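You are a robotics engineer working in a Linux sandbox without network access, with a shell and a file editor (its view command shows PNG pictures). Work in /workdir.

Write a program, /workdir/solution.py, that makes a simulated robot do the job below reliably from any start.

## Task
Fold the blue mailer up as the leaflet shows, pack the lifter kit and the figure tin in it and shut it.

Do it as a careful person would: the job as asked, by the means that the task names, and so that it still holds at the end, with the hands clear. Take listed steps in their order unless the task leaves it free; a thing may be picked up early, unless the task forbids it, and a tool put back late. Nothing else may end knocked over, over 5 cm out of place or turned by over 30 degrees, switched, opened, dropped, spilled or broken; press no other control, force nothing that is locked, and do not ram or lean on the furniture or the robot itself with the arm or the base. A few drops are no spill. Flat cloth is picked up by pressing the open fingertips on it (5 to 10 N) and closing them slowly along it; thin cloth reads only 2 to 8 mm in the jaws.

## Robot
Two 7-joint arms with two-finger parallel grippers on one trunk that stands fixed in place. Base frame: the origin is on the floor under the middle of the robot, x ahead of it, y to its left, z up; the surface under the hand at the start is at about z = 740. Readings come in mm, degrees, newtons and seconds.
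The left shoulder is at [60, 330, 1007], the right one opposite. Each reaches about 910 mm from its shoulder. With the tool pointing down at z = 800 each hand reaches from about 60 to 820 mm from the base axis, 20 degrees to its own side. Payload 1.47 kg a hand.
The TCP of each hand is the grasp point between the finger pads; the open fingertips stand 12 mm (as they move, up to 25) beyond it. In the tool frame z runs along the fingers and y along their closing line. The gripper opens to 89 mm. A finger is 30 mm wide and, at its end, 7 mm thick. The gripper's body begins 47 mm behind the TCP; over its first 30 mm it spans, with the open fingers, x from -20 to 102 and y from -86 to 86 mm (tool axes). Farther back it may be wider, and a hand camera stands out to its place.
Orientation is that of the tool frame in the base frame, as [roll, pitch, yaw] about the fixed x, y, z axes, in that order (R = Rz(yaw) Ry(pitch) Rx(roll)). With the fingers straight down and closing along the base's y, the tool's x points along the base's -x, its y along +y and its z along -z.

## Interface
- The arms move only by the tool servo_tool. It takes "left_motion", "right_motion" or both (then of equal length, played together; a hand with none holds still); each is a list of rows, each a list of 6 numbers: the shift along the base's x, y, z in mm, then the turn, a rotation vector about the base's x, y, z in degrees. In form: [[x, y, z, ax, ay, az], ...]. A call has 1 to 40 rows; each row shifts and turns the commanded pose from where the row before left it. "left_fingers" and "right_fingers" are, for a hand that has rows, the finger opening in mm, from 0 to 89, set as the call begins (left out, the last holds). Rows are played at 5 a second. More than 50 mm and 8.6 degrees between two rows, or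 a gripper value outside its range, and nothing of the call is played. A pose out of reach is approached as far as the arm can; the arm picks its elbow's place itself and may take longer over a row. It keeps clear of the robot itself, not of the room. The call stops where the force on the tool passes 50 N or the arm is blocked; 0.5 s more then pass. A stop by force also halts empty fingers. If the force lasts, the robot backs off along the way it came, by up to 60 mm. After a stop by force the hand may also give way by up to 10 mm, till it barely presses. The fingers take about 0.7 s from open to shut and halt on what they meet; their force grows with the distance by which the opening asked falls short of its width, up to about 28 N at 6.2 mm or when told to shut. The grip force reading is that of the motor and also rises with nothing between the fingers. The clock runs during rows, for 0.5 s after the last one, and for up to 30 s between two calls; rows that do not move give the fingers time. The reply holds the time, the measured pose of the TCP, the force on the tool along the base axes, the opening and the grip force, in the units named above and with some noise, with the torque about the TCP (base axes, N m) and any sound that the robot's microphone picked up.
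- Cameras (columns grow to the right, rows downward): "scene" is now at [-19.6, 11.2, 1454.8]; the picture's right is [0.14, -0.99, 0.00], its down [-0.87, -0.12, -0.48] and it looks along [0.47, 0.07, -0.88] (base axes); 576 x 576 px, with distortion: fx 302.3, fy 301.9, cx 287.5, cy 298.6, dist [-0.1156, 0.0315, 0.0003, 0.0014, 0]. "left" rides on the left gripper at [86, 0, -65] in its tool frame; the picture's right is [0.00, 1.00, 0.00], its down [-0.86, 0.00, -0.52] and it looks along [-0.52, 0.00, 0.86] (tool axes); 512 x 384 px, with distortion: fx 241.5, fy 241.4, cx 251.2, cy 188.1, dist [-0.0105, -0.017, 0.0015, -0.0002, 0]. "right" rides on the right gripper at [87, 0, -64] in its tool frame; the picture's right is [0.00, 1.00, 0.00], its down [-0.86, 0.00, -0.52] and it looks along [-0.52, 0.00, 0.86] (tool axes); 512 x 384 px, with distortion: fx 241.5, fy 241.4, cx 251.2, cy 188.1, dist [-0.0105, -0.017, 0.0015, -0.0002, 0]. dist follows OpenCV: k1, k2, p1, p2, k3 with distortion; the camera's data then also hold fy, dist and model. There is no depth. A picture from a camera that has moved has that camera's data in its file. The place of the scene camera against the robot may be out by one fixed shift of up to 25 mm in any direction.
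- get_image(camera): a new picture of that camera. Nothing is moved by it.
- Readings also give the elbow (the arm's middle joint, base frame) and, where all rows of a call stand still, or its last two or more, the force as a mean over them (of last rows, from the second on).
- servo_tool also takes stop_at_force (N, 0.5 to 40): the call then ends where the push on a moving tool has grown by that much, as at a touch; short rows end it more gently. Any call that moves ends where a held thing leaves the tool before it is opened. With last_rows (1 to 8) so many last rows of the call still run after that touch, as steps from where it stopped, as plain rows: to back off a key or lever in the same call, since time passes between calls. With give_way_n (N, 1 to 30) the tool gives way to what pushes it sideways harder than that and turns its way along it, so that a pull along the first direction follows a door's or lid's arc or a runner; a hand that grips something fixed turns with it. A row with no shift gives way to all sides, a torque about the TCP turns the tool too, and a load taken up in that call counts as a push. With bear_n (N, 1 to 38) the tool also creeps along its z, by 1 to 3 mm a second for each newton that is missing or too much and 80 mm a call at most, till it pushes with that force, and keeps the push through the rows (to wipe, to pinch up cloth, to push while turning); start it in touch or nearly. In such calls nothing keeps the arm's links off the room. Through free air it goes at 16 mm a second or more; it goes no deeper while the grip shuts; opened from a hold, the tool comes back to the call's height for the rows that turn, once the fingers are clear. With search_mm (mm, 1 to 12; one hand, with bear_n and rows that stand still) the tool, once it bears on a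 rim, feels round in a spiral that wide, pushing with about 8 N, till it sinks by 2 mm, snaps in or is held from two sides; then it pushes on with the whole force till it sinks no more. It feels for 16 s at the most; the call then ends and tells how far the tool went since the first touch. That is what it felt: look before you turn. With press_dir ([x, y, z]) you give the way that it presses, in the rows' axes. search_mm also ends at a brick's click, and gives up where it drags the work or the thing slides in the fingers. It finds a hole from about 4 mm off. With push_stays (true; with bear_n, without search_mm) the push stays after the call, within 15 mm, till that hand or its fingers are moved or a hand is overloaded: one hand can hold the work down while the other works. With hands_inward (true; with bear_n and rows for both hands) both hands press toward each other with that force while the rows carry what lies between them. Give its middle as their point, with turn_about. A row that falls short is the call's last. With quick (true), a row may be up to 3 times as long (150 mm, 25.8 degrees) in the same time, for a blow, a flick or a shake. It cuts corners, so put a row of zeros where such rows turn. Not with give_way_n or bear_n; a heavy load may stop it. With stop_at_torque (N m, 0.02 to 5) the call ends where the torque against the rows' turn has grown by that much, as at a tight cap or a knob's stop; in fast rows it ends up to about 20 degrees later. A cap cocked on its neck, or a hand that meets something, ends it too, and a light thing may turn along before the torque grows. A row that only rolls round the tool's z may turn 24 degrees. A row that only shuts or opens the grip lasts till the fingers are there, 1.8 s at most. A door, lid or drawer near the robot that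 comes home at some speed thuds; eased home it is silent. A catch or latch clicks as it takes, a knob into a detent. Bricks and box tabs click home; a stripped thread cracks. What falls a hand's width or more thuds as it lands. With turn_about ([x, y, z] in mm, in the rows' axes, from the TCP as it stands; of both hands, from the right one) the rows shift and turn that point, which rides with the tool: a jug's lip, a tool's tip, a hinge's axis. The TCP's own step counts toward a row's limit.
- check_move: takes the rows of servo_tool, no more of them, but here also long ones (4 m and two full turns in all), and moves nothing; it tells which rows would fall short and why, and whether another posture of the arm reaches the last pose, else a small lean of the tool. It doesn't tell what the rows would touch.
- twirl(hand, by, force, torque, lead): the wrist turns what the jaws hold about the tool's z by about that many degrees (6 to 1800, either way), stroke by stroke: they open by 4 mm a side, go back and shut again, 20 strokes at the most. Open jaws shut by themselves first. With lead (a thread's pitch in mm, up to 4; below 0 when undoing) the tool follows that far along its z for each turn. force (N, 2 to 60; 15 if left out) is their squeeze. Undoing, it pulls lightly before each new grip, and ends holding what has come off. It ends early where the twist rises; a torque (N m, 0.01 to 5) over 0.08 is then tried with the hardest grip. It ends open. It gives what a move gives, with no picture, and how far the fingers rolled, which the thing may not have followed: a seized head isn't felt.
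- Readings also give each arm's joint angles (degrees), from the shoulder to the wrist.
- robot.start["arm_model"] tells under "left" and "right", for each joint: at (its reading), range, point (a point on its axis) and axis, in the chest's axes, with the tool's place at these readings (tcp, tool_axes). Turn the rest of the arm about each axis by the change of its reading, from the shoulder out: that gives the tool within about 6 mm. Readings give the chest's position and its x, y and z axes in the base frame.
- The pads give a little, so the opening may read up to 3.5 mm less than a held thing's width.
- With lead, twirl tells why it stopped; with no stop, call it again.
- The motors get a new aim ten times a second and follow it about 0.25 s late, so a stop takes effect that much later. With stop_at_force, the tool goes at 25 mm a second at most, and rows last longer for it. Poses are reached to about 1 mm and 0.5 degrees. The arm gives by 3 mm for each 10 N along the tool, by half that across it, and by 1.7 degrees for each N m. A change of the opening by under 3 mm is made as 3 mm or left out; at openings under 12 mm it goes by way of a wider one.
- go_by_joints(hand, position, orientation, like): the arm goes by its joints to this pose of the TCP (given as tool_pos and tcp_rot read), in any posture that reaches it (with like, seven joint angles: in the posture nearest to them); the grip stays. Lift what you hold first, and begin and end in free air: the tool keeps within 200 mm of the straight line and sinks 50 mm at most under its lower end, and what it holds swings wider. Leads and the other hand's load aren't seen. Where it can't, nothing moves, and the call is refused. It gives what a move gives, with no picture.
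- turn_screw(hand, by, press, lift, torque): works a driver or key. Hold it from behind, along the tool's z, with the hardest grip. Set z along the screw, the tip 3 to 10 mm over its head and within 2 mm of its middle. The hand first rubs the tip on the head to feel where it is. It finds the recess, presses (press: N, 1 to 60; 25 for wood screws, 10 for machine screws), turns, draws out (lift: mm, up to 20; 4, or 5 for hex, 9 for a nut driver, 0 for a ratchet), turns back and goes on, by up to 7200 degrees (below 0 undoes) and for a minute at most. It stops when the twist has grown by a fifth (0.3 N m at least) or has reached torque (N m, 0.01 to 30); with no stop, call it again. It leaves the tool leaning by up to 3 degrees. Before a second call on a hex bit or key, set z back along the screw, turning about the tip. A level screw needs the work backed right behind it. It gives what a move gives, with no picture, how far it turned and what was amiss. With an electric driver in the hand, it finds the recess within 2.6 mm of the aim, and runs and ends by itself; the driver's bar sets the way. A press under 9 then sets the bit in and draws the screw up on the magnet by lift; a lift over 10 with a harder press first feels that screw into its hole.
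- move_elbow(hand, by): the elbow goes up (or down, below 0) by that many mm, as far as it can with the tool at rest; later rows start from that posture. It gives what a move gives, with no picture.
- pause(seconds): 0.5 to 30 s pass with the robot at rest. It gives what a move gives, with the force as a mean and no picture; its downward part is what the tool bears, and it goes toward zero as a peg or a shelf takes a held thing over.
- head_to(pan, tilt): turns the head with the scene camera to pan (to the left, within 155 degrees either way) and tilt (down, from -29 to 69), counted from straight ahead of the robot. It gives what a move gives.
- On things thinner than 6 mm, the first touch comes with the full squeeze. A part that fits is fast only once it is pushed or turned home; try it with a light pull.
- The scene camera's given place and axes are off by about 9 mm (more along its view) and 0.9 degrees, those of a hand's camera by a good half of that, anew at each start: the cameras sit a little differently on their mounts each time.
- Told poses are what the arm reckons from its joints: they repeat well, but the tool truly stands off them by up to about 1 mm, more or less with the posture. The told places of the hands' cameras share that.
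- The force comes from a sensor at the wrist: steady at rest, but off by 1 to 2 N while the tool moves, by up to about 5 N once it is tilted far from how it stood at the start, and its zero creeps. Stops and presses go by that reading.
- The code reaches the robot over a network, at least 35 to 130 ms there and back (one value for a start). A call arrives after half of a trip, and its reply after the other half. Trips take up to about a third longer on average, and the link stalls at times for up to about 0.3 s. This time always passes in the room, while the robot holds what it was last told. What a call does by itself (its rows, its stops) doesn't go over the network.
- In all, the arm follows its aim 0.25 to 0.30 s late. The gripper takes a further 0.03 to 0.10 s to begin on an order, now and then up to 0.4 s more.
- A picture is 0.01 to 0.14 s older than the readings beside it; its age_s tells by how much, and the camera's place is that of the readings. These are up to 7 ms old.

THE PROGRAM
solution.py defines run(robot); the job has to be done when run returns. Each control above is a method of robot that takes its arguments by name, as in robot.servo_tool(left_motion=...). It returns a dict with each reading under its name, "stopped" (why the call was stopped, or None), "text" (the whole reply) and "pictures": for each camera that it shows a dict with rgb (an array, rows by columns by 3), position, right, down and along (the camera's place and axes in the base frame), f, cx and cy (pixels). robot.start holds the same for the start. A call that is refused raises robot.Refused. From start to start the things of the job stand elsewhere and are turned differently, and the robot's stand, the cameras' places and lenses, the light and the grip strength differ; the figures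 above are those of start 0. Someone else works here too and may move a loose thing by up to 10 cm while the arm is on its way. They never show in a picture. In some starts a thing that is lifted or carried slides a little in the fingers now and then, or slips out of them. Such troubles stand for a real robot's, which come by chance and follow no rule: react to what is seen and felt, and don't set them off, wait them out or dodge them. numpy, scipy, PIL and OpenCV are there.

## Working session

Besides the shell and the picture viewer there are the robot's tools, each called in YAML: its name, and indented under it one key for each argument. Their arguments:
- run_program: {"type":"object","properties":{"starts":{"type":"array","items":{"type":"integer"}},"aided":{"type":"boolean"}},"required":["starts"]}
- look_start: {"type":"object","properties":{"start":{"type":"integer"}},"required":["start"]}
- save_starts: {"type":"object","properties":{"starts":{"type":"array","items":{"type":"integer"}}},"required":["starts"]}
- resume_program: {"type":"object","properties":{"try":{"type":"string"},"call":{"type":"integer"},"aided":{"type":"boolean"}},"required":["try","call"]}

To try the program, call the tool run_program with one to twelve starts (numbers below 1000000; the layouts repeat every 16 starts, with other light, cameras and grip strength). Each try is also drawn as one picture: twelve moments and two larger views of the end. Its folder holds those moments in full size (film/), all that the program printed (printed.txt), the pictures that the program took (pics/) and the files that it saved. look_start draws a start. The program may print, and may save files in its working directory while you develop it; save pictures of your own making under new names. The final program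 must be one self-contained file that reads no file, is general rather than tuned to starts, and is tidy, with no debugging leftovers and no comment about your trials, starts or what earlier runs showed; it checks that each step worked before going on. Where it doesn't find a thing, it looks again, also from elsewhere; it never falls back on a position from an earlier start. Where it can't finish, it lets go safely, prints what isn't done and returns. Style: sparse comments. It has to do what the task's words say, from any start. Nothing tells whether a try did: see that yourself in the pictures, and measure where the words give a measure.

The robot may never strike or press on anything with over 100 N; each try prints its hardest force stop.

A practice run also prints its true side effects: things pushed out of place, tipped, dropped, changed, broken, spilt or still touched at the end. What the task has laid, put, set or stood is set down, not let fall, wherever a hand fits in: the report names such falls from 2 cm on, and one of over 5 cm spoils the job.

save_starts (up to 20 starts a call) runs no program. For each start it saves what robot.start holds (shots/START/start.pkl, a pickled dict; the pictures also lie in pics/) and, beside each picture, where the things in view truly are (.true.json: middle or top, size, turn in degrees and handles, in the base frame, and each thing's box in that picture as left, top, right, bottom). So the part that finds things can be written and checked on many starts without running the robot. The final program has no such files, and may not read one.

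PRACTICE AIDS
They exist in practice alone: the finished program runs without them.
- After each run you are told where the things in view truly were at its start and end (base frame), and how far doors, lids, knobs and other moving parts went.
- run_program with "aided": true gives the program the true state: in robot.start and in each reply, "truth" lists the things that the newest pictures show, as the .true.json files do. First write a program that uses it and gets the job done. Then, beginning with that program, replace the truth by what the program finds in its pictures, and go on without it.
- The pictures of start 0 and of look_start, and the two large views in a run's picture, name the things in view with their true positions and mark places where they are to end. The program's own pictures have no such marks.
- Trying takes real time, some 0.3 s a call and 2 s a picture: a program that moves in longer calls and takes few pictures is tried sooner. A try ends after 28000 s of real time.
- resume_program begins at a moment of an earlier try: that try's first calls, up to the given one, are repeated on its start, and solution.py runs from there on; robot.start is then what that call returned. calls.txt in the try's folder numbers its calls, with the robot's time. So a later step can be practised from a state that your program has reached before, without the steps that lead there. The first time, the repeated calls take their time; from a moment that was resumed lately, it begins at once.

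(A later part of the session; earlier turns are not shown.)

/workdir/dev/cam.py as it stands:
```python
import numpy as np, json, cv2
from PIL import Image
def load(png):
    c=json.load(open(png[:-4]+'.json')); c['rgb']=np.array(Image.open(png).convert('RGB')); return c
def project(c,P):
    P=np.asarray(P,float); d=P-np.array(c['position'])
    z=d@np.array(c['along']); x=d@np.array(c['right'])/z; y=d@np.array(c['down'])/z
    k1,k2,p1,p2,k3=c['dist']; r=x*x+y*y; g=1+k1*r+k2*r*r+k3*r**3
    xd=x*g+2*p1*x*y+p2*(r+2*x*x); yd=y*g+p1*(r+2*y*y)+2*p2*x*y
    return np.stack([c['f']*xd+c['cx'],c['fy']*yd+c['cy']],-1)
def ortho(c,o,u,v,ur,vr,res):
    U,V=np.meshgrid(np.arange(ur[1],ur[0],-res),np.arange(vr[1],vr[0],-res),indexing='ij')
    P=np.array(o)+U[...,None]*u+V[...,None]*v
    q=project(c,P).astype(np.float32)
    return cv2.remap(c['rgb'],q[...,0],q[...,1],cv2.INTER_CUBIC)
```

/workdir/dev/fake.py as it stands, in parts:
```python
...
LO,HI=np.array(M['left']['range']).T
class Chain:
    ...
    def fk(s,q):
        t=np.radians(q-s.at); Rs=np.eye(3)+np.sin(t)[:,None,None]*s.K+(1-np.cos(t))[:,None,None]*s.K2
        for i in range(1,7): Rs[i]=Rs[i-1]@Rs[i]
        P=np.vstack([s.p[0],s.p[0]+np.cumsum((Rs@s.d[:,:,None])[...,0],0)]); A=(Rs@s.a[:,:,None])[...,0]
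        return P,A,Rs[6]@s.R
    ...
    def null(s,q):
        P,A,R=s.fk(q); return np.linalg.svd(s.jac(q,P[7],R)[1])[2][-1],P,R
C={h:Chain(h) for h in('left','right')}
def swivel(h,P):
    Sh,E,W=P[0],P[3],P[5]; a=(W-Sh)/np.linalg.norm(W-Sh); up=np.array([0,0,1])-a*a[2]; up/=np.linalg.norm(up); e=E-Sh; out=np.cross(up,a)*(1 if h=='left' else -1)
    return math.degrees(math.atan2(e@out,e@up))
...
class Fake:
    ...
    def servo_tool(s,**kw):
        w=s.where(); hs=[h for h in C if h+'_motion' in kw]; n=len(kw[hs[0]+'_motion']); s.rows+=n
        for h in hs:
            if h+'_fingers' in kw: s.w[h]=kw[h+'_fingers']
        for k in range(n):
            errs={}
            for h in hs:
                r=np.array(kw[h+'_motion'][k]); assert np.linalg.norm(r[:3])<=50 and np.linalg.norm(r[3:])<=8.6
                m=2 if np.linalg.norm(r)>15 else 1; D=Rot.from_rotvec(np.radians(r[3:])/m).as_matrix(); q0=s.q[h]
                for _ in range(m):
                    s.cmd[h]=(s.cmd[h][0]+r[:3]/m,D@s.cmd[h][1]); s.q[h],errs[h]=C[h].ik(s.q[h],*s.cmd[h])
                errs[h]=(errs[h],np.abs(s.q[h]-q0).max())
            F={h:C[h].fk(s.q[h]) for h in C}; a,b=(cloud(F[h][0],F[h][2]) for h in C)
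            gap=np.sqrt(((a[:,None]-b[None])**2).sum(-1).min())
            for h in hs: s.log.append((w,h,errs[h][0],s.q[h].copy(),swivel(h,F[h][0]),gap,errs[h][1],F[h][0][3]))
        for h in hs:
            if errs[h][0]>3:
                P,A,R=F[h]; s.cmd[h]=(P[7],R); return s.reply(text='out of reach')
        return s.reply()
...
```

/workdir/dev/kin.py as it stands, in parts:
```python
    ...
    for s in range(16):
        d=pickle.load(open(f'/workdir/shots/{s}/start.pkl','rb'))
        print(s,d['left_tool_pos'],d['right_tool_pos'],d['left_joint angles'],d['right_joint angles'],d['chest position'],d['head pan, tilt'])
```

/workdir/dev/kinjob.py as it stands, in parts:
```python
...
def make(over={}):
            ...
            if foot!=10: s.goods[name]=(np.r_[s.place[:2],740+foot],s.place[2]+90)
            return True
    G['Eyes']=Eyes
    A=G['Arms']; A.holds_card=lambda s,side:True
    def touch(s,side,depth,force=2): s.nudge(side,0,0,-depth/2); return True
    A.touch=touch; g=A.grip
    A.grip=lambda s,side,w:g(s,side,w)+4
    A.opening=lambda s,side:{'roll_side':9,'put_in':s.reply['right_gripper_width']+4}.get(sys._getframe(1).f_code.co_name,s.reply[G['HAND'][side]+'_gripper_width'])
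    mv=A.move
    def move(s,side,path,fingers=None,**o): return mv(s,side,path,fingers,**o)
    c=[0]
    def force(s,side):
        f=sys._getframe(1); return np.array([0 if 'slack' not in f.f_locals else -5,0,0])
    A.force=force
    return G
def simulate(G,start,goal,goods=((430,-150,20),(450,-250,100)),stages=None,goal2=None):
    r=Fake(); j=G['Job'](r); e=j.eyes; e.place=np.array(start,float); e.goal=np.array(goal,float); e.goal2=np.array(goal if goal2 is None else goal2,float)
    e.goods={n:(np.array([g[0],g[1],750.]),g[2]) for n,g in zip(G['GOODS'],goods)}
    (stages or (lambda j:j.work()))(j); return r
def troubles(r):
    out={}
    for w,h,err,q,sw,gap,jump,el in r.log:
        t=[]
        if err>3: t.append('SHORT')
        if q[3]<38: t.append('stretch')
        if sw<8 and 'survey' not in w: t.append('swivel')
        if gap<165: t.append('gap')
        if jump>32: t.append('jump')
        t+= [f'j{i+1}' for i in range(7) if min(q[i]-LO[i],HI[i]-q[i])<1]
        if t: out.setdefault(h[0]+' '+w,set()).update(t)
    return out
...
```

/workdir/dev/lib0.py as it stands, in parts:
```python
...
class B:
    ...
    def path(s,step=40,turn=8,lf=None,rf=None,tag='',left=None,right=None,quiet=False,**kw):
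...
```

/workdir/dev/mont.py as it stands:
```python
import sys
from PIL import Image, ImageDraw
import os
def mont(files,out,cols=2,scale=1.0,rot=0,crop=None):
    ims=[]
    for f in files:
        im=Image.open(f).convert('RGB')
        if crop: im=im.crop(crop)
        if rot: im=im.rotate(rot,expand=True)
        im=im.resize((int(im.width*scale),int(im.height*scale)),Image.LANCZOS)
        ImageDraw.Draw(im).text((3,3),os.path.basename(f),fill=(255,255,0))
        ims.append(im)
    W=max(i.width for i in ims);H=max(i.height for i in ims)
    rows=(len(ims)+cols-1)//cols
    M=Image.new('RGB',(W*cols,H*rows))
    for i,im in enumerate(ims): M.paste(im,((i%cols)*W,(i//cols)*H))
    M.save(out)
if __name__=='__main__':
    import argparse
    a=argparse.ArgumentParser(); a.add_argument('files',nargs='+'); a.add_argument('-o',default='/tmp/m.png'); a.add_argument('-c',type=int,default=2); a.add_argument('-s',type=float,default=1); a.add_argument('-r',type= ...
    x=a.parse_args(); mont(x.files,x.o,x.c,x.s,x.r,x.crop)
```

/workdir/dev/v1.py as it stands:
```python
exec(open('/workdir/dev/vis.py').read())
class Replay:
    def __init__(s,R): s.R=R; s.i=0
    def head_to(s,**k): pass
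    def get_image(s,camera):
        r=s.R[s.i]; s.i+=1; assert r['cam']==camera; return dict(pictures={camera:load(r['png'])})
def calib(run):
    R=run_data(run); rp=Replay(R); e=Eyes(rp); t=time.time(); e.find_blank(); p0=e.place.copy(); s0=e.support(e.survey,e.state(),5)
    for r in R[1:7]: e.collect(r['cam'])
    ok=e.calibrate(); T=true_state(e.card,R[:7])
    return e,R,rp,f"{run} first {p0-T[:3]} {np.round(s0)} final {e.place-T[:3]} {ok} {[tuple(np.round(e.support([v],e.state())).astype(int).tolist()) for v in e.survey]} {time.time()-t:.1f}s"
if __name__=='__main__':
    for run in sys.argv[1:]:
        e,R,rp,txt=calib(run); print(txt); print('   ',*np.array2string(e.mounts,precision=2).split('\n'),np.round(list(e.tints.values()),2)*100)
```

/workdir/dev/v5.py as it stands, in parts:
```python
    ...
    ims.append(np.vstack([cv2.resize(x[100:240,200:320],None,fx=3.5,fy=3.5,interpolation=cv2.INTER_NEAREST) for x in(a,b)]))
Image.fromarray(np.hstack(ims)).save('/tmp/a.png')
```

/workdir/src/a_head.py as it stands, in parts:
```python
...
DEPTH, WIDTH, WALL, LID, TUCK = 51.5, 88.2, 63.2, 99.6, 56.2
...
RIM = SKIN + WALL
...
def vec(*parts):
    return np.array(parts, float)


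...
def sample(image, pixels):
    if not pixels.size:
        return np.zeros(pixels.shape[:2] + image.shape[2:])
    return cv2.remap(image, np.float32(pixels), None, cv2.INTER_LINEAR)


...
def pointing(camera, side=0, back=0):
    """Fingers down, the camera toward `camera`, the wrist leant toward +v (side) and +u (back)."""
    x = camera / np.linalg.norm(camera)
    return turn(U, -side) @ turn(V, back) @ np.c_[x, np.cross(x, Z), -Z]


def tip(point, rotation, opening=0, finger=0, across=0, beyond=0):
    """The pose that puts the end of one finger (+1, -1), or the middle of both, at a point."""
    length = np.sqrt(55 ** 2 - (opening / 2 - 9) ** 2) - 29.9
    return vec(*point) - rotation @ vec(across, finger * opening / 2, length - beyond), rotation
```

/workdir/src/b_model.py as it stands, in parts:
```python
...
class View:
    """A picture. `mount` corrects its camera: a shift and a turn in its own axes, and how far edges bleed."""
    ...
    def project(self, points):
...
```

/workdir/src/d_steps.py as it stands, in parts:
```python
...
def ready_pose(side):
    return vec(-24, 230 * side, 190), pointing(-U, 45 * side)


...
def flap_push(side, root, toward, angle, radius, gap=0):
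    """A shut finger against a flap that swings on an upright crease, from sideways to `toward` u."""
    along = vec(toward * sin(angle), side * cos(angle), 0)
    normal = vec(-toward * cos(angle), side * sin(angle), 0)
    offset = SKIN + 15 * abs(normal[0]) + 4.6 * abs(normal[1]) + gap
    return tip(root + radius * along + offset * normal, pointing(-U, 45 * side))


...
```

resume_program:
  try: "055_start210"
  call: 67
  aided: true

```text
start 210: the program ran to its end; ended at 130 s after 15 calls; force stops 0; side effects: none; picture: runs/056_start210/film.png
truly, at the start (base frame, mm): blue mailer middle [335.0, 181.0, 741.0], turned -106.0 degrees; lifter kit middle [397.0, -107.0, 759.0], turned -2.0 degrees; blue mailer inside top [339.0, 179.0, 743.0], turned -106.0 degrees; figure tin middle [389.0, -207.0, 758.0], turned -9.0 degrees; swap goods board middle [393.0, -157.0, 745.0], turned -5.0 degrees; blue mailer right lid wing middle [465.0, 39.0, 741.0], turned to 0.0 degrees (shut 90.0, open 0.0); blue mailer right back ear middle [383.0, 55.0, 741.0], turned to 0.0 degrees (shut 90.0, open 0.0); blue mailer left back ear middle [443.0, 261.0, 741.0], turned to 0.0 degrees (shut 90.0, open 0.0); blue mailer back wall middle [415.0, 157.0, 741.0], turned to -0.0 degrees (shut 90.0, open 0.0); blue mailer left outer wall middle [368.0, 296.0, 741.0], turned to -0.0 degrees (shut 90.0, open 0.0); blue mailer right inner wall middle [282.0, -1.0, 741.0], turned to -0.0 degrees (shut 90.0, open 0.0); blue mailer left wall top middle [378.0, 329.0, 741.0], turned to -0.0 degrees (shut 90.0, open 0.0); blue mailer left lid wing middle [521.0, 231.0, 741.0], turned to 0.0 degrees (shut 90.0, open 0.0); blue mailer right wall top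 middle [292.0, 32.0, 741.0], turned to -0.0 degrees (shut 90.0, open 0.0); blue mailer tuck flap middle [568.0, 113.0, 741.0], turned to -0.0 degrees (shut 90.0, open 0.0); blue mailer lid middle [493.0, 135.0, 741.0], turned to -0.0 degrees (shut 90.0, open 0.0)
truly, at the end (base frame, mm): blue mailer middle [372.0, 185.0, 769.0], turned -91.0 degrees; lifter kit middle [397.0, -107.0, 759.0], turned -2.0 degrees; blue mailer inside top [376.0, 185.0, 768.0], turned -91.0 degrees; figure tin middle [389.0, -207.0, 758.0], turned -9.0 degrees; blue mailer right front ear middle [334.0, 78.0, 825.0], turned to -9.0 degrees (shut 90.0, open 0.0); blue mailer left front ear middle [336.0, 292.0, 825.0], turned to -9.0 degrees (shut 90.0, open 0.0); blue mailer right inner wall middle [371.0, -4.0, 769.0], turned to -0.1 degrees (shut 90.0, open 0.0); blue mailer left inner wall middle [374.0, 373.0, 769.0], turned to 0.0 degrees (shut 90.0, open 0.0); blue mailer right wall top middle [371.0, 30.0, 769.0], turned to 0.1 degrees (shut 90.0, open 0.0); blue mailer left wall top middle [374.0, 340.0, 769.0], turned to 0.0 degrees (shut 90.0, open 0.0); blue mailer right outer wall middle [371.0, 65.0, 769.0], turned to 0.0 degrees (shut 90.0, open 0.0); blue mailer left outer wall middle [373.0, 305.0, 769.0], turned to 0.0 degrees (shut 90.0, open 0.0); blue mailer front wall middle [339.0, 185.0, 825.0], turned to 78.5 degrees (shut 90.0, open 0.0); blue mailer right back ear middle [445.0, 76.0, 742.0], turned to 0.3 degrees (shut 90.0, open 0.0); blue mailer left back ear middle [447.0, 292.0, 742.0], turned to 0.0 degrees (shut 90.0, open 0.0); swap goods board middle [393.0, -157.0, 745.0], turned -5.0 degrees
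truly, parts that move: blue mailer right lid wing turns from 90 (shut) to 0 (open) degrees: 0 at the start, 0 to 0.1 on the way, 0.1 at the end; blue mailer right back ear turns from 90 (shut) to 0 (open) degrees: 0 at the start, 0 to 0.3 on the way, 0.3 at the end; blue mailer left back ear turns from 90 (shut) to 0 (open) degrees: 0 at the start, 0 to 0 on the way, 0 at the end; blue mailer back wall turns from 90 (shut) to 0 (open) degrees: -0 at the start, -0 to 79.7 on the way, 31.5 at the end; blue mailer left outer wall turns from 90 (shut) to 0 (open) degrees: -0 at the start, -0 to 0.3 on the way, 0 at the end; blue mailer right inner wall turns from 90 (shut) to 0 (open) degrees: -0 at the start, -0.8 to -0 on the way, -0.1 at the end; blue mailer left wall top turns from 90 (shut) to 0 (open) degrees: -0 at the start, -0 to -0 on the way, 0 at the end; blue mailer left lid wing turns from 90 (shut) to 0 (open) degrees: 0 at the start, 0 to 0.1 on the way, 0.1 at the end
9.0] -91.0 tilt 31 {'front wall': 78.7, 'right front ear': -9.0, 'left front ear': -9.0, 'back wall': 31.5}
75 _work:1291  r[-56.1 -60.6 128.2] e[ 0.3  0.3 -0. ] F[-0.  -0.2 -0.3] w39.9 j[ -8  28  66 126 -35  27  -9] 
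   TRUE [372.0, 185.0, 769.0] -91.0 tilt 31 {'front wall': 78.5, 'right front ear': -9.0, 'left front ear': -9.0, 'back wall': 31.5}
77 _work:1291  r[ -57.2 -169.9  270.5] e[-0.7  0.1  0.5] F[0.3 0.1 0.3] w39.9 j[-63  38 121 132 -30  52 -16] 
   TRUE [372.0, 185.0, 769.0] -91.0 tilt 31 {'right front ear': -9.0, 'left front ear': -9.0, 'front wall': 78.5}
79 rest:716<_work:1291  r[ -20.4 -199.8  259.5] e[-0.3  0.1 -0.5] F[0.8 0.1 0.6] w39.9 j[-71  64 104 150 -39  22 -31] 
80 rest:717<_work:1291  r[ -19.4 -199.3  260. ] e[0.7 0.6 0. ] F[0.4 0.2 0.2] w88.9 j[-71  64 104 150 -39  22 -31] 
81 rest:723<_work:1291 move_elbow right [-69  72 103 148 -52  28 -21] [208.0, -566.9, 1109.0] 
   TRUE [372.0, 185.0, 769.0] -91.0 tilt 31 {'right front ear': -9.0, 'left front ear': -9.0, 'front wall': 78.5}
........................................................................................................................................................................................................................................................................................................................................................................................................................................................................................................................................................................................................................................................................................................................................................................................................................................................................................................................................................................................................................................................................................................................................................................................................................................................................................................................................................................................................................................................................................................................................
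```

```bash
cd /workdir; cat runs/056_start210/printed.txt | cut -c1-200 | head -12; ls runs/056_start210/pics runs/056_start210/film; P=runs/056_start210/pics; python3 dev/mont.py $(ls $P/*scene.png | head -4) -c 2 -s 2 --crop 120 150 420 420 -o /tmp/m.png
```

```text
   TRUE [390.0, 191.0, 757.0] -90.0 tilt 17 {'front wall': 84.1, 'right front ear': -9.0, 'left front ear': -9.0, 'back wall': 31.4}
69 _work:1291  r[-54.7 -40.4  70.2] e[-1.1 -0.7 -1.9] F[-0.1  0.4 -0.1] w39.9 j[  7  35  51 122 -45  22  -2] 
   TRUE [387.0, 190.0, 760.0] -90.0 tilt 20 {'front wall': 80.8, 'right front ear': -9.0, 'left front ear': -9.0, 'back wall': 31.4}
71 _work:1291  r[-54.  -43.3  81.9] e[ 0.  -0.1  0.4] F[ 0.1  0.1 -0.2] w39.9 j[  4  34  54 123 -43  22  -3] 
   TRUE [379.0, 188.0, 766.0] -91.0 tilt 28 {'front wall': 79.9, 'right front ear': -9.0, 'left front ear': -9.0, 'back wall': 31.4}
73 _work:1291  r[-54.3 -48.7  95.6] e[ 0.5 -0.2  0.1] F[ 0.   0.2 -0.2] w39.9 j[  1  32  57 124 -41  24  -5] 
   TRUE [373.0, 185.0, 769.0] -91.0 tilt 31 {'front wall': 78.7, 'right front ear': -9.0, 'left front ear': -9.0, 'back wall': 31.5}
75 _work:1291  r[-56.1 -60.6 128.2] e[ 0.3  0.3 -0. ] F[-0.  -0.2 -0.3] w39.9 j[ -8  28  66 126 -35  27  -9] 
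   TRUE [372.0, 185.0, 769.0] -91.0 tilt 31 {'front wall': 78.5, 'right front ear': -9.0, 'left front ear': -9.0, 'back wall': 31.5}
77 _work:1291  r[ -57.2 -169.9  270.5] e[-0.7  0.1  0.5] F[0.3 0.1 0.3] w39.9 j[-63  38 121 132 -30  52 -16] 
   TRUE [372.0, 185.0, 769.0] -91.0 tilt 31 {'right front ear': -9.0, 'left front ear': -9.0, 'front wall': 78.5}
79 rest:716<_work:1291  r[ -20.4 -199.8  259.5] e[-0.3  0.1 -0.5] F[0.8 0.1 0.6] w39.9 j[-71  64 104 150 -39  22 -31] 
runs/056_start210/film:
00_0s.png
01_12s.png
02_29s.png
03_47s.png
04_65s.png
05_80s.png
06_101s.png
07_119s.png
08_122s.png
09_123s.png
10_126s.png
11_130s.png

runs/056_start210/pics:
084_scene.json
084_scene.png
086_scene.json
086_scene.png
088_scene.json
088_scene.png
090_scene.json
090_scene.png
092_scene.json
092_scene.png
094_scene.json
094_scene.png
098_scene.json
098_scene.png
```

View /tmp/m.png

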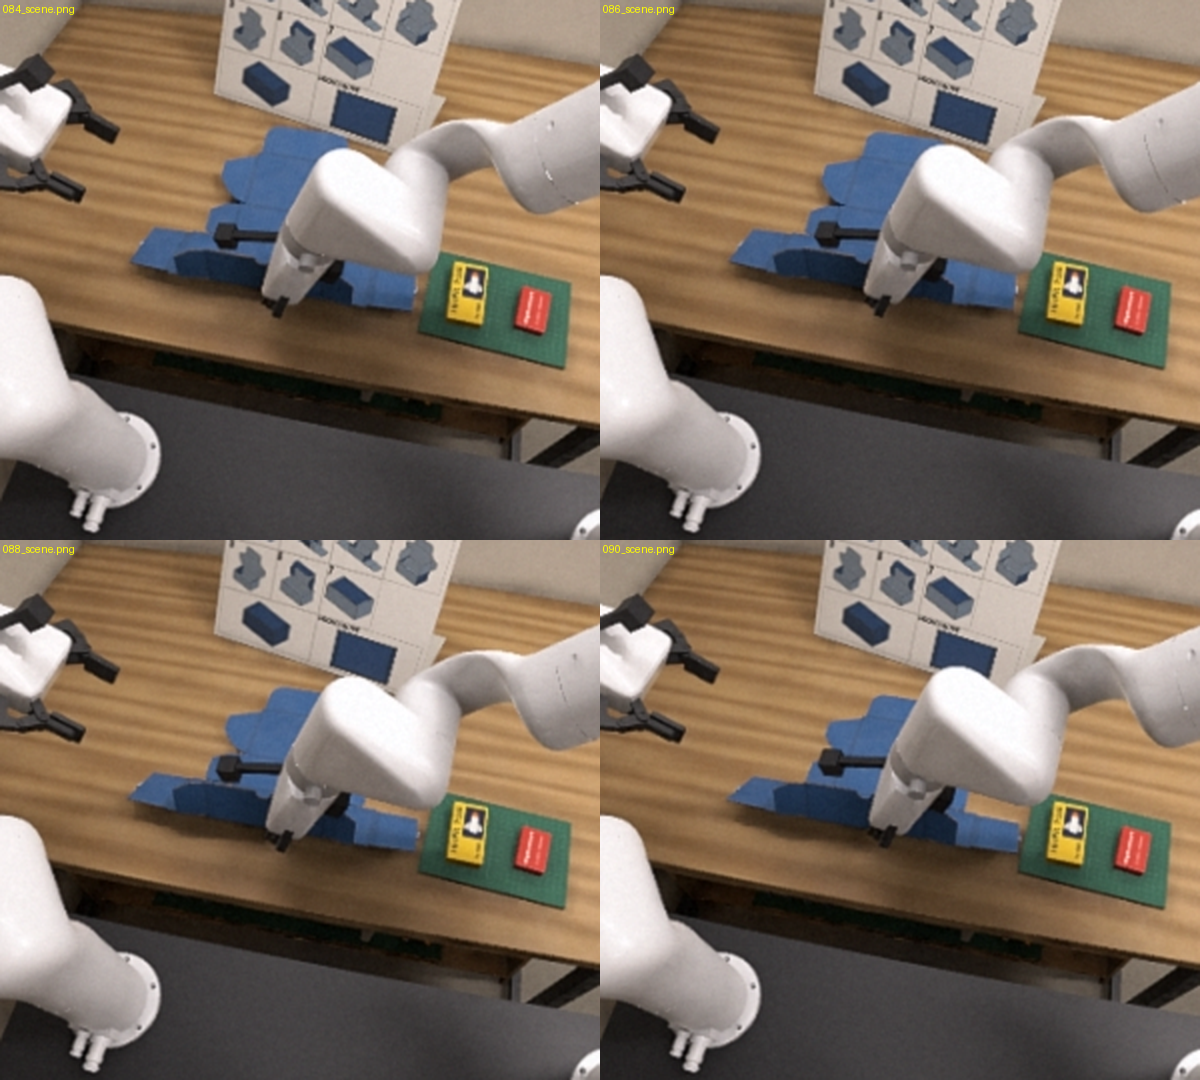

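```bash
cd /workdir; cat > dev/k6.py <<'EOF'
import sys,re; sys.path.insert(0,'/workdir/dev')
from kinjob import *
print(LO,HI); P,A,R=C['left'].fk(np.array([-143,115,77,168,-71,86,-61.])); print(P)
def body(P):
    t=np.linspace(0,1,21)[:,None]; col=P[0]*[1,1,0]+[0,0,1007]+t*[0,0,-260]; fore=np.vstack([P[3]+t*(P[4]-P[3]),P[4]+t*(P[5]-P[4]),P[5]+t*(P[6]-P[5])])
    return np.sqrt(((col[:,None]-fore[None])**2).sum(-1).min())
print(body(P))
for run in sys.argv[1:]:
    rows=[]
    for l in pickle.load(open(f'/workdir/runs/{run}/log.pkl','rb')):
        q=np.array(l['o']['left_joint angles']); P=C['left'].fk(q)[0]; rows.append((body(P),l['n'],l['where'],q,P[3],P[5],'SHORT'*('left hand out' in l['o']['text'])))
    for r in sorted(rows,key=lambda r:r[0])[:60:5]: print(run,*[round(r[0])],*r[1:])
    print('max elbow y',max(r[4][1] for r in rows))
EOF
python3 dev/k6.py 050_start11 055_start208
```

```text
[-175. -116. -175.   -3. -175.  -95. -175.] [175. 118. 175. 181. 175. 178. 175.]
[[  60.  330. 1007.]
 [  60.  330. 1007.]
 [-152.  490.  883.]
 [-117.  528.  872.]
 [ 211.  460.  977.]
 [ 211.  460.  977.]
 [ 283.  367.  940.]
 [ 295.  263.  833.]]
157.7480764669841
050_start11 178 247 pinch:296<lay_lid_back:520 [-115.   44.  106.  166.  -44.   40.  -64.] [  25.  525. 1229.] [ 266.  365. 1030.] 
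050_start11 178 254 rest:282<let_go:302 [-115.   44.  105.  166.  -44.   40.  -63.] [  25.  525. 1229.] [ 266.  365. 1030.] 
050_start11 191 245 pinch:294<lay_lid_back:520 [-122.   53.  118.  163.  -38.   56.  -66.] [ -19.  541. 1202.] [ 268.  377. 1084.] 
050_start11 202 94 fold_flap:445<fold_ears:452 [-114.   32.   90.  160.   11.   43. -125.] [  44.  494. 1255.] [ 282.  426. 1006.] 
050_start11 202 91 fold_flap:442<fold_ears:452 [-114.   32.   90.  160.   11.   43. -125.] [  44.  494. 1255.] [ 282.  426. 1006.] 
050_start11 203 85 pinch:295<fold_ears:448 [-114.   32.   90.  160.   11.   43. -125.] [  45.  494. 1255.] [ 282.  427. 1006.] 
050_start11 214 156 roll_side:494<work:615 [-100.   79.   93.  157.  -83.   80. -131.] [  63.  621. 1067.] [ 313.  380. 1021.] 
050_start11 222 162 roll_side:500<work:615 [-101.   78.  108.  155.  -68.   86. -133.] [  55.  617. 1086.] [ 311.  377. 1091.] 
050_start11 253 5 survey:317<work:609 [-109.   43.  124.  145.  -29.   62. -125.] [  44.  512. 1242.] [ 335.  330. 1169.] 
050_start11 264 325 shut:589<work:628 [-115.  107.   81.  133.  -49.   83. -170.] [ -9. 604. 914.] [340. 564. 921.] 
050_start11 265 336 shut:600<work:628 [-115.  107.   81.  133.  -49.   83. -170.] [ -9. 604. 914.] [340. 564. 921.] 
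050_start11 265 320 rest:278<shut:583 [-115.  107.   81.  133.  -49.   83. -170.] [ -9. 604. 914.] [340. 565. 921.] 
max elbow y 624.7667081320784
055_start208 152 125 pinch:736<fold_ears:918 [-144.  118.   74.  168.  -74.   88.  -60.] [-115.  519.  859.] [211. 455. 971.] SHORT
055_start208 159 155 pinch:734<fold_ears:918 [-144.  115.   78.  168.  -70.   86.  -61.] [-119.  526.  873.] [209. 463. 980.] 
055_start208 163 142 pinch:736<fold_ears:918 [-142.  110.   80.  168.  -67.   82.  -62.] [-122.  538.  896.] [210. 463. 981.] SHORT
055_start208 216 12 survey:776 [-103.   86.  116.  156.  -47.   71.  -37.] [  40.  624. 1048.] [ 288.  387. 1121.] 
055_start208 239 43 lift_front_edge:812<fold_front_wall:858 [-64.  30.  66. 150.  49.  21. -27.] [ 176.  456. 1251.] [354. 320. 980.] 
055_start208 239 59 lift_front_edge:819<fold_front_wall:858 [-64.  30.  66. 150.  49.  21. -27.] [ 176.  456. 1250.] [354. 320. 980.] 
055_start208 239 52 raise_front_wall:844<fold_front_wall:858 [-64.  30.  66. 150.  49.  21. -27.] [ 176.  456. 1250.] [354. 320. 980.] 
055_start208 239 60 lift_front_edge:826<fold_front_wall:858 [-64.  30.  66. 150.  49.  21. -27.] [ 176.  456. 1250.] [354. 320. 980.] 
055_start208 262 66 rest:716<fold_front_wall:858 [-127.   85.  108.  141.  -20.   80.  -74.] [ -74.  592. 1049.] [ 270.  568. 1116.] 
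055_start208 263 77 fold_front_wall:866 [-130.   74.  110.  141.  -11.   79.  -82.] [ -80.  575. 1103.] [ 270.  562. 1135.] 
055_start208 268 95 fold_back_wall:893 [ -72.   68.   84.  139.  -53.   61. -129.] [ 192.  575. 1113.] [ 406.  316. 1009.] 
055_start208 274 133 rest:716<take_stock:763 [-129.   77.  108.  136.  -14.   83.  -82.] [ -79.  580. 1088.] [ 269.  596. 1131.] 
max elbow y 624.1264752631671
```

```bash
cd /workdir; cat dev/v5.py; cat > dev/v6.py <<'EOF'
import sys; sys.path.insert(0,'/workdir/dev')
from vis import *
ims=[]
for s in range(16):
    S=pickle.load(open(f'/workdir/shots/{s}/start.pkl','rb')); v=View('scene',S['pictures']['scene'],np.zeros(7),0.66)
    g=np.moveaxis(np.mgrid[900:-100:-5,1000:-600:-5,740:741],0,-1)[:,:,0].astype(float)
    im=np.uint8(sample(v.rgb,v.project(g)))
    for y in (600,700,800): cv2.line(im,((1000-y)//5,0),((1000-y)//5,200),(255,0,0) if y==700 else (0,255,255))
    for x in (0,400): cv2.line(im,(0,(900-x)//5),(320,(900-x)//5),(0,255,255))
    cv2.putText(im,str(s),(280,20),0,0.6,(255,255,0),2); ims.append(im)
Image.fromarray(np.vstack([np.hstack(ims[k:k+4]) for k in range(0,16,4)])).save('/tmp/a.png')
EOF
python3 dev/v6.py
```

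```text
src=open('/workdir/dev/v1.py').read().split("if __name__")[0]; exec(src)
ims=[]
for run,n in (('050_start11',284),('049_start13',255),('050_start11',307),('050_start11',292)):
    e,R,rp,txt=calib(run); i=[k for k,r in enumerate(R) if r['n']==n][0]; rp.i=i; v=e.view('right')
    redness, yellowness = np.moveaxis(-np.diff(np.log(v.rgb + 4)), 2, 0)
    m=(yellowness > 0.55) & (yellowness > redness + 0.38) & (redness > -0.1); m2=(redness > 0.35) & (redness > yellowness + 0.12)
    a=v.picture['rgb'].copy(); b=a.copy(); b[m]=(255,0,255); b[m2]=(0,255,255)
    ims.append(np.vstack([cv2.resize(x[100:240,200:320],None,fx=3.5,fy=3.5,interpolation=cv2.INTER_NEAREST) for x in(a,b)]))
Image.fromarray(np.hstack(ims)).save('/tmp/a.png')
```

View /tmp/a.png

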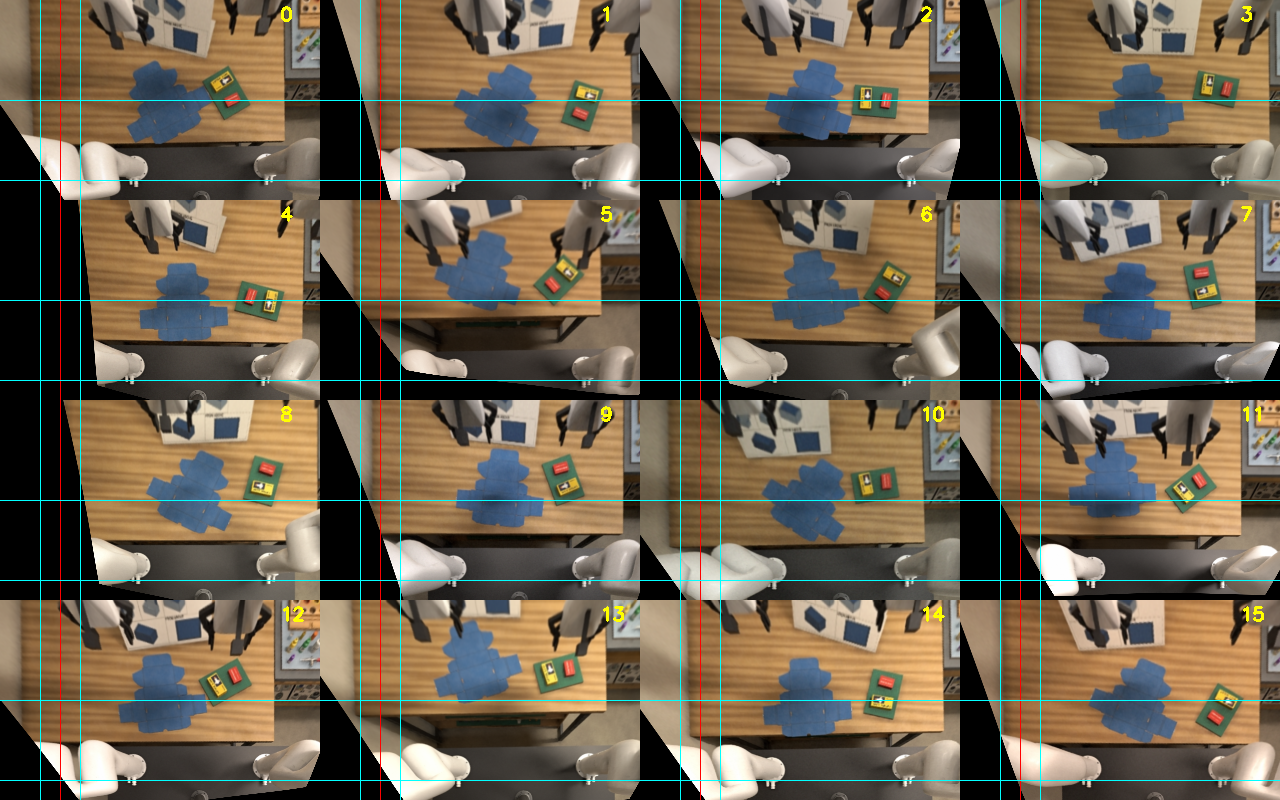

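```bash
cd /workdir; python3 - <<'EOF'
p='dev/fake.py'; s=open(p).read()
s=s.replace("errs[h][1],F[h][0][3]))","errs[h][1],F[h][0][3],F[h][0]))")
open(p,'w').write(s)
p='dev/kinjob.py'; s=open(p).read()
s=s.replace("gap,jump,el in","gap,jump,el,P in")
s=s.replace("    mv=A.move\n    def move(s,side,path,fingers=None,**o): return mv(s,side,path,fingers,**o)\n","    ti=G['Job'].tuck_in; G['Job'].tuck_in=lambda s:(ti(s),60)[1]\n")
open(p,'w').write(s)
EOF
cat > dev/k7.py <<'EOF'
import sys; sys.path.insert(0,'/workdir/dev')
from kinjob import *
def body(P):
    t=np.linspace(0,1,11)[:,None]; col=P[0]+t*[0,0,-260]; fore=np.vstack([P[3]+t*(P[4]-P[3]),P[5]+t*(P[6]-P[5])])
    return np.sqrt(((col[:,None]-fore[None])**2).sum(-1).min())
def table(r,hand):
    out=[]
    for l in r.log:
        if l[1]!=hand: continue
        k=l[0].split('<')[0].split(':')[0]+'<'+l[0].split('<')[-1].split(':')[0]
        if not out or out[-1][0]!=k: out.append((k,[]))
        out[-1][1].append(l)
    for k,L in out:
        q=np.array([l[3] for l in L]); P=np.array([l[8] for l in L]); sg=1 if hand=='left' else -1
        print(f"{k:32s} sw {L[0][4]:4.0f}->{L[-1][4]:4.0f} elbow y{(sg*P[:,2:4,1]).max():4.0f} z{P[-1,3,2]:5.0f} wrist y{(sg*P[:,5,1]).max():4.0f} body{min(body(p) for p in P):4.0f} gap{min(l[5] for l in L):4.0f} j2 {q[:,1].max():4.0f} j7 {q[:,6].min():4.0f}",'SHORT'*(max(l[2] for l in L)>3))
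if __name__=='__main__':
    G=make(eval(sys.argv[3]) if len(sys.argv)>3 else {}); p=eval(sys.argv[1])
    table(simulate(G,p,p,goods=((440,p[1]-330,20),(470,p[1]-420,100))),sys.argv[2])
EOF
python3 dev/k7.py "(390,150,0)" left "{'ELBOW':1240}"
```

```text
Traceback (most recent call last):
  File "/workdir/dev/k7.py", line 18, in <module>
    table(simulate(G,p,p,goods=((440,p[1]-330,20),(470,p[1]-420,100))),sys.argv[2])
    ~~~~~^^^^^^^^^^^^^^^^^^^^^^^^^^^^^^^^^^^^^^^^^^^^^^^^^^^^^^^^^^^^^^^^^^^^^^^^^^
  File "/workdir/dev/k7.py", line 15, in table
    print(f"{k:32s} sw {L[0][4]:4.0f}->{L[-1][4]:4.0f} elbow y{(sg*P[:,2:4,1]).max():4.0f} z{P[-1,3,2]:5.0f} wrist y{(sg*P[:,5,1]).max():4.0f} body{min(body(p) for p in P):4.0f} gap{min(l[5] for l in L):4.0f} j2 {q[:,1].max():4.0f} j7 {q[:,6].min():4.0f}",'SHORT'*(max(l[2] for l in L)>3))
                                                                                                                                                                                                                                                                ~~~~~~~^^~~~~~~~~~~~~~~~~~~~~~~~
TypeError: can't multiply sequence by non-int of type 'numpy.bool'
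```

```bash
cd /workdir; sed -i "s/'SHORT'\*(max(l\[2\] for l in L)>3)/'SHORT'*int(max(l[2] for l in L)>3)/" dev/k7.py; python3 dev/k7.py "(390,150,0)" left "{'ELBOW':1240}"
```

```text
park<survey                      sw   26->  44 elbow y 481 z 1250 wrist y 464 body 290 gap 435 j2  -25 j7 -145 
survey<work                      sw   53->  37 elbow y 535 z 1251 wrist y 443 body 230 gap 595 j2   51 j7 -112 
park<survey                      sw   40->  56 elbow y 524 z 1221 wrist y 474 body 256 gap 660 j2   50 j7 -100 
rest<take_stock                  sw   58->  66 elbow y 559 z 1157 wrist y 552 body 269 gap 596 j2   63 j7  -99 
raise_front_wall<fold_front_wall sw   39-> -12 elbow y 473 z 1266 wrist y 504 body 261 gap 227 j2   39 j7 -106 
pin<raise_front_wall             sw  -14-> -16 elbow y 259 z 1225 wrist y 289 body 295 gap 177 j2  -25 j7  -43 
rest<raise_front_wall            sw  -15->  19 elbow y 397 z 1291 wrist y 527 body 274 gap 222 j2   22 j7 -125 
fold_back_wall<insist            sw   42->  27 elbow y 536 z 1275 wrist y 530 body 207 gap 298 j2   55 j7 -155 
rest<fold_back_wall              sw   28->  41 elbow y 485 z 1245 wrist y 537 body 271 gap 413 j2   40 j7 -159 
pinch<fold_ears                  sw   40->  34 elbow y 497 z 1253 wrist y 509 body 167 gap 504 j2   41 j7 -127 
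fold_ears<insist                 sw   33->  31 elbow y 491 z 1260 wrist y 334 body 176 gap 503 j2   33 j7 -126 
slide_to<fold_ears               sw   31->  31 elbow y 485 z 1260 wrist y 353 body 182 gap 660 j2   32 j7 -125 
let_go<fold_ears                 sw   31->  31 elbow y 485 z 1260 wrist y 334 body 182 gap 503 j2   32 j7 -124 
rest<let_go                      sw   29->  41 elbow y 479 z 1246 wrist y 537 body 183 gap 518 j2   46 j7 -120 
fold_flap<fold_ears              sw   42->  84 elbow y 626 z 1064 wrist y 567 body 197 gap 326 j2   82 j7 -175 
rest<fold_ears                   sw   82->  59 elbow y 596 z 1186 wrist y 566 body 267 gap 429 j2   79 j7 -160 
roll_side<insist                 sw   45->  43 elbow y 610 z 1232 wrist y 559 body 215 gap 219 j2   81 j7 -175 
rest<roll_side                   sw   45->  61 elbow y 565 z 1178 wrist y 548 body 234 gap 217 j2   62 j7 -147 
pinch<hold_tuck                  sw   39->  15 elbow y 474 z 1296 wrist y 491 body 268 gap 439 j2   39 j7 -104 
hold_tuck<roll_side              sw   15->  15 elbow y 408 z 1296 wrist y 307 body 268 gap 439 j2   20 j7  -91 
roll_side<insist                 sw   16->  15 elbow y 416 z 1296 wrist y 347 body 267 gap 439 j2   22 j7  -99 
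let_go<hold_tuck                 sw   15->  15 elbow y 408 z 1296 wrist y 307 body 268 gap 438 j2   20 j7  -92 
rest<let_go                      sw   18->  40 elbow y 477 z 1247 wrist y 537 body 271 gap 457 j2   39 j7 -111 
fold_flap<fold_wing              sw   42->  73 elbow y 604 z 1115 wrist y 560 body 232 gap 296 j2   71 j7 -175 
rest<fold_wing                   sw   71->  48 elbow y 576 z 1224 wrist y 558 body 265 gap 439 j2   68 j7 -169 
pinch<lay_lid_back               sw   44->   7 elbow y 486 z 1302 wrist y 489 body 187 gap 224 j2   45 j7 -102 
let_go<lay_lid_back              sw    7->   7 elbow y 387 z 1302 wrist y 248 body 187 gap 413 j2   14 j7  -83 
rest<let_go                      sw   11->  47 elbow y 502 z 1226 wrist y 541 body 188 gap 411 j2   47 j7 -106 
hold_corner<shut                 sw   49->  82 elbow y 623 z 1021 wrist y 559 body 242 gap 592 j2   84 j7 -175 
rest<shut                        sw   82->  54 elbow y 620 z 1202 wrist y 564 body 245 gap 596 j2   84 j7 -172 
```

```bash
cd /workdir; cat > dev/k8.py <<'EOF'
import sys; sys.path.insert(0,'/workdir/dev')
from k7 import *
G=make(); globals().update({k:G[k] for k in 'tip pointing U V Z vec flap_push ready_pose RIM DEPTH turn'.split()})
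c=C['left']
def manifold(p,R):
    import fake
    lo,hi=fake.LO.copy(),fake.HI.copy(); fake.LO[6],fake.HI[6]=-400,400; fake.LO[4],fake.HI[4]=-400,400
    q,err=c.ik([-110,48,120,135,0,60,-150],p,R,80); out={}
    for sg in(1,-1):
        x=q.copy(); prev=c.null(x)[0]*sg
        for _ in range(70):
            nv,P,_=c.null(x); nv=nv*np.sign(nv@prev); prev=nv; s=swivel('left',P)
            for t in (0,15,30,45,60,75):
                if abs(s-t)<abs(out.get(t,(t+4,))[0]-t): out[t]=(s,x.copy(),P)
            x,err=c.ik(x+nv*3,p,R)
            if err>1: break
    fake.LO[:],fake.HI[:]=lo,hi
    return out
for o in ((390,150),(390,220),(390,80)):
  print(o)
  for name,pose in dict(ready=ready_pose(1),earb0=flap_push(1,vec(DEPTH,85,15),-1,0,36,14),earf0=flap_push(1,vec(-DEPTH,85,15),1,0,36,14),earf1=flap_push(1,vec(-DEPTH,85,15),1,154,43),side0=tip((-24,236,12),pointing(-U,30)),side1=tip((-24,200,8),pointing(-U,45)),side2=tip((-24,85,10),pointing(-U)),wing=flap_push(1,vec(DEPTH,77,122),-1,0,42,14),corner=tip((0,83,RIM),pointing(-U,60))).items():
    m=manifold(pose[0]+[*o,740],pose[1]); print(f'{name:7s}',' | '.join(f"{t}: y{P[2:4,1].max():.0f} j5 {q[4]:.0f} j6 {q[5]:.0f} j7 {q[6]:.0f}" for t,(s,q,P) in sorted(m.items()) if t>0))
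EOF
python3 dev/k8.py
```

```text
(390, 150)
ready   15: y389 j5 26 j6 75 j7 -221 | 30: y451 j5 13 j6 71 j7 -209 | 45: y504 j5 1 j6 69 j7 -197 | 60: y550 j5 -13 j6 70 j7 -184 | 75: y582 j5 -24 j6 74 j7 -174
earb0   15: y434 j5 41 j6 46 j7 -228 | 30: y503 j5 21 j6 38 j7 -214 | 45: y558 j5 -4 j6 36 j7 -196 | 60: y601 j5 -29 j6 41 j7 -177 | 75: y623 j5 -48 j6 50 j7 -164
earf0   15: y423 j5 41 j6 42 j7 -238 | 30: y488 j5 18 j6 35 j7 -222 | 45: y543 j5 -13 j6 34 j7 -199 | 60: y578 j5 -38 j6 41 j7 -181 | 75: y590 j5 -54 j6 52 j7 -170
earf1   15: y411 j5 56 j6 37 j7 -236 | 30: y487 j5 34 j6 26 j7 -220 | 45: y554 j5 -5 j6 22 j7 -193 | 60: y601 j5 -41 j6 28 j7 -167 | 75: y623 j5 -59 j6 40 j7 -154
side0   15: y435 j5 17 j6 40 j7 -223 | 30: y496 j5 -7 j6 39 j7 -205 | 45: y548 j5 -30 j6 44 j7 -188 | 60: y583 j5 -46 j6 52 j7 -175 | 75: y603 j5 -58 j6 64 j7 -167
side1   15: y454 j5 31 j6 50 j7 -237 | 30: y517 j5 10 j6 44 j7 -220 | 45: y564 j5 -13 j6 44 j7 -203 | 60: y595 j5 -32 j6 50 j7 -188 | 75: y608 j5 -47 j6 60 j7 -177
side2   15: y406 j5 -33 j6 28 j7 -139 | 30: y475 j5 -54 j6 38 j7 -124 | 45: y533 j5 -66 j6 50 j7 -116 | 60: y582 j5 -75 j6 64 j7 -111 | 75: y610 j5 -82 j6 78 j7 -109
wing    15: y417 j5 36 j6 57 j7 -216 | 30: y482 j5 20 j6 51 j7 -203 | 45: y543 j5 -0 j6 48 j7 -188 | 60: y589 j5 -20 j6 51 j7 -173 | 75: y615 j5 -35 j6 57 j7 -161
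corner  15: y436 j5 50 j6 58 j7 -239 | 30: y498 j5 37 j6 49 j7 -229 | 45: y558 j5 16 j6 42 j7 -213 | 60: y601 j5 -9 j6 41 j7 -194 | 75: y620 j5 -30 j6 45 j7 -178
(390, 220)
ready   15: y413 j5 21 j6 81 j7 -225 | 30: y462 j5 10 j6 77 j7 -215 | 45: y513 j5 -3 j6 76 j7 -202 | 60: y552 j5 -14 j6 78 j7 -191 | 75: y582 j5 -24 j6 82 j7 -180
earb0   15: y457 j5 34 j6 53 j7 -229 | 30: y518 j5 15 j6 47 j7 -216 | 45: y572 j5 -8 j6 45 j7 -199 | 60: y607 j5 -27 j6 50 j7 -184 | 75: y625 j5 -44 j6 58 j7 -173
earf0   15: y438 j5 28 j6 49 j7 -239 | 30: y493 j5 8 j6 45 j7 -223 | 45: y538 j5 -15 j6 46 j7 -206 | 60: y566 j5 -34 j6 52 j7 -190 | 75: y577 j5 -49 j6 62 j7 -179
earf1   15: y433 j5 42 j6 43 j7 -235 | 30: y498 j5 22 j6 35 j7 -220 | 45: y560 j5 -9 j6 34 j7 -197 | 60: y599 j5 -34 j6 39 j7 -179 | 75: y618 j5 -52 j6 50 j7 -166
side0   15: y454 j5 12 j6 46 j7 -227 | 30: y510 j5 -10 j6 46 j7 -210 | 45: y554 j5 -29 j6 51 j7 -195 | 60: y582 j5 -43 j6 59 j7 -185 | 75: y599 j5 -55 j6 70 j7 -176
side1   15: y479 j5 22 j6 56 j7 -237 | 30: y530 j5 4 j6 53 j7 -222 | 45: y569 j5 -14 j6 54 j7 -208 | 60: y594 j5 -30 j6 60 j7 -195 | 75: y605 j5 -43 j6 68 j7 -185
side2   15: y407 j5 -33 j6 28 j7 -152 | 30: y482 j5 -55 j6 38 j7 -136 | 45: y541 j5 -67 j6 51 j7 -129 | 60: y585 j5 -75 j6 63 j7 -124 | 75: y615 j5 -81 j6 76 j7 -122
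wing    15: y435 j5 30 j6 64 j7 -218 | 30: y496 j5 15 j6 58 j7 -206 | 45: y549 j5 -2 j6 57 j7 -193 | 60: y588 j5 -17 j6 59 j7 -181 | 75: y617 j5 -33 j6 65 j7 -169
corner  15: y455 j5 40 j6 65 j7 -239 | 30: y512 j5 27 j6 57 j7 -227 | 45: y563 j5 9 j6 53 j7 -213 | 60: y598 j5 -11 j6 53 j7 -198 | 75: y615 j5 -28 j6 57 j7 -184
(390, 80)
ready   15: y381 j5 31 j6 69 j7 -215 | 30: y448 j5 18 j6 63 j7 -203 | 45: y506 j5 3 j6 61 j7 -190 | 60: y553 j5 -11 j6 61 j7 -178 | 75: y593 j5 -26 j6 66 j7 -164
earb0   15: y407 j5 51 j6 41 j7 -228 | 30: y478 j5 30 j6 31 j7 -214 | 45: y544 j5 -2 j6 27 j7 -191 | 60: y591 j5 -32 j6 32 j7 -168 | 75: y616 j5 -52 j6 41 j7 -155
earf0   15: y413 j5 58 j6 35 j7 -239 | 30: y484 j5 37 j6 24 j7 -224 | 45: y546 j5 -5 j6 20 j7 -196 | 60: y593 j5 -46 j6 28 j7 -168 | 75: y612 j5 -64 j6 40 j7 -156
earf1   15: y399 j5 71 j6 31 j7 -237 | 30: y467 j5 54 j6 19 j7 -227 | 45: y535 j5 5 j6 10 j7 -190 | 60: y591 j5 -53 j6 18 j7 -149 | 75: y618 j5 -71 j6 31 j7 -137
side0   15: y422 j5 24 j6 33 j7 -218 | 30: y491 j5 -5 j6 31 j7 -197 | 45: y551 j5 -33 j6 36 j7 -177 | 60: y591 j5 -51 j6 46 j7 -163 | 75: y612 j5 -63 j6 58 j7 -155
side1   15: y434 j5 42 j6 43 j7 -237 | 30: y501 j5 21 j6 35 j7 -221 | 45: y561 j5 -10 j6 33 j7 -199 | 60: y599 j5 -35 j6 40 j7 -180 | 75: y616 j5 -53 j6 51 j7 -167
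side2   
wing    15: y405 j5 41 j6 50 j7 -212 | 30: y474 j5 23 j6 42 j7 -199 | 45: y536 j5 0 j6 39 j7 -182 | 60: y584 j5 -23 j6 42 j7 -164 | 75: y612 j5 -40 j6 49 j7 -152
corner  15: y415 j5 63 j6 52 j7 -240 | 30: y485 j5 50 j6 40 j7 -231 | 45: y547 j5 28 j6 31 j7 -216 | 60: y597 j5 -5 j6 27 j7 -192 | 75: y623 j5 -36 j6 33 j7 -169
```

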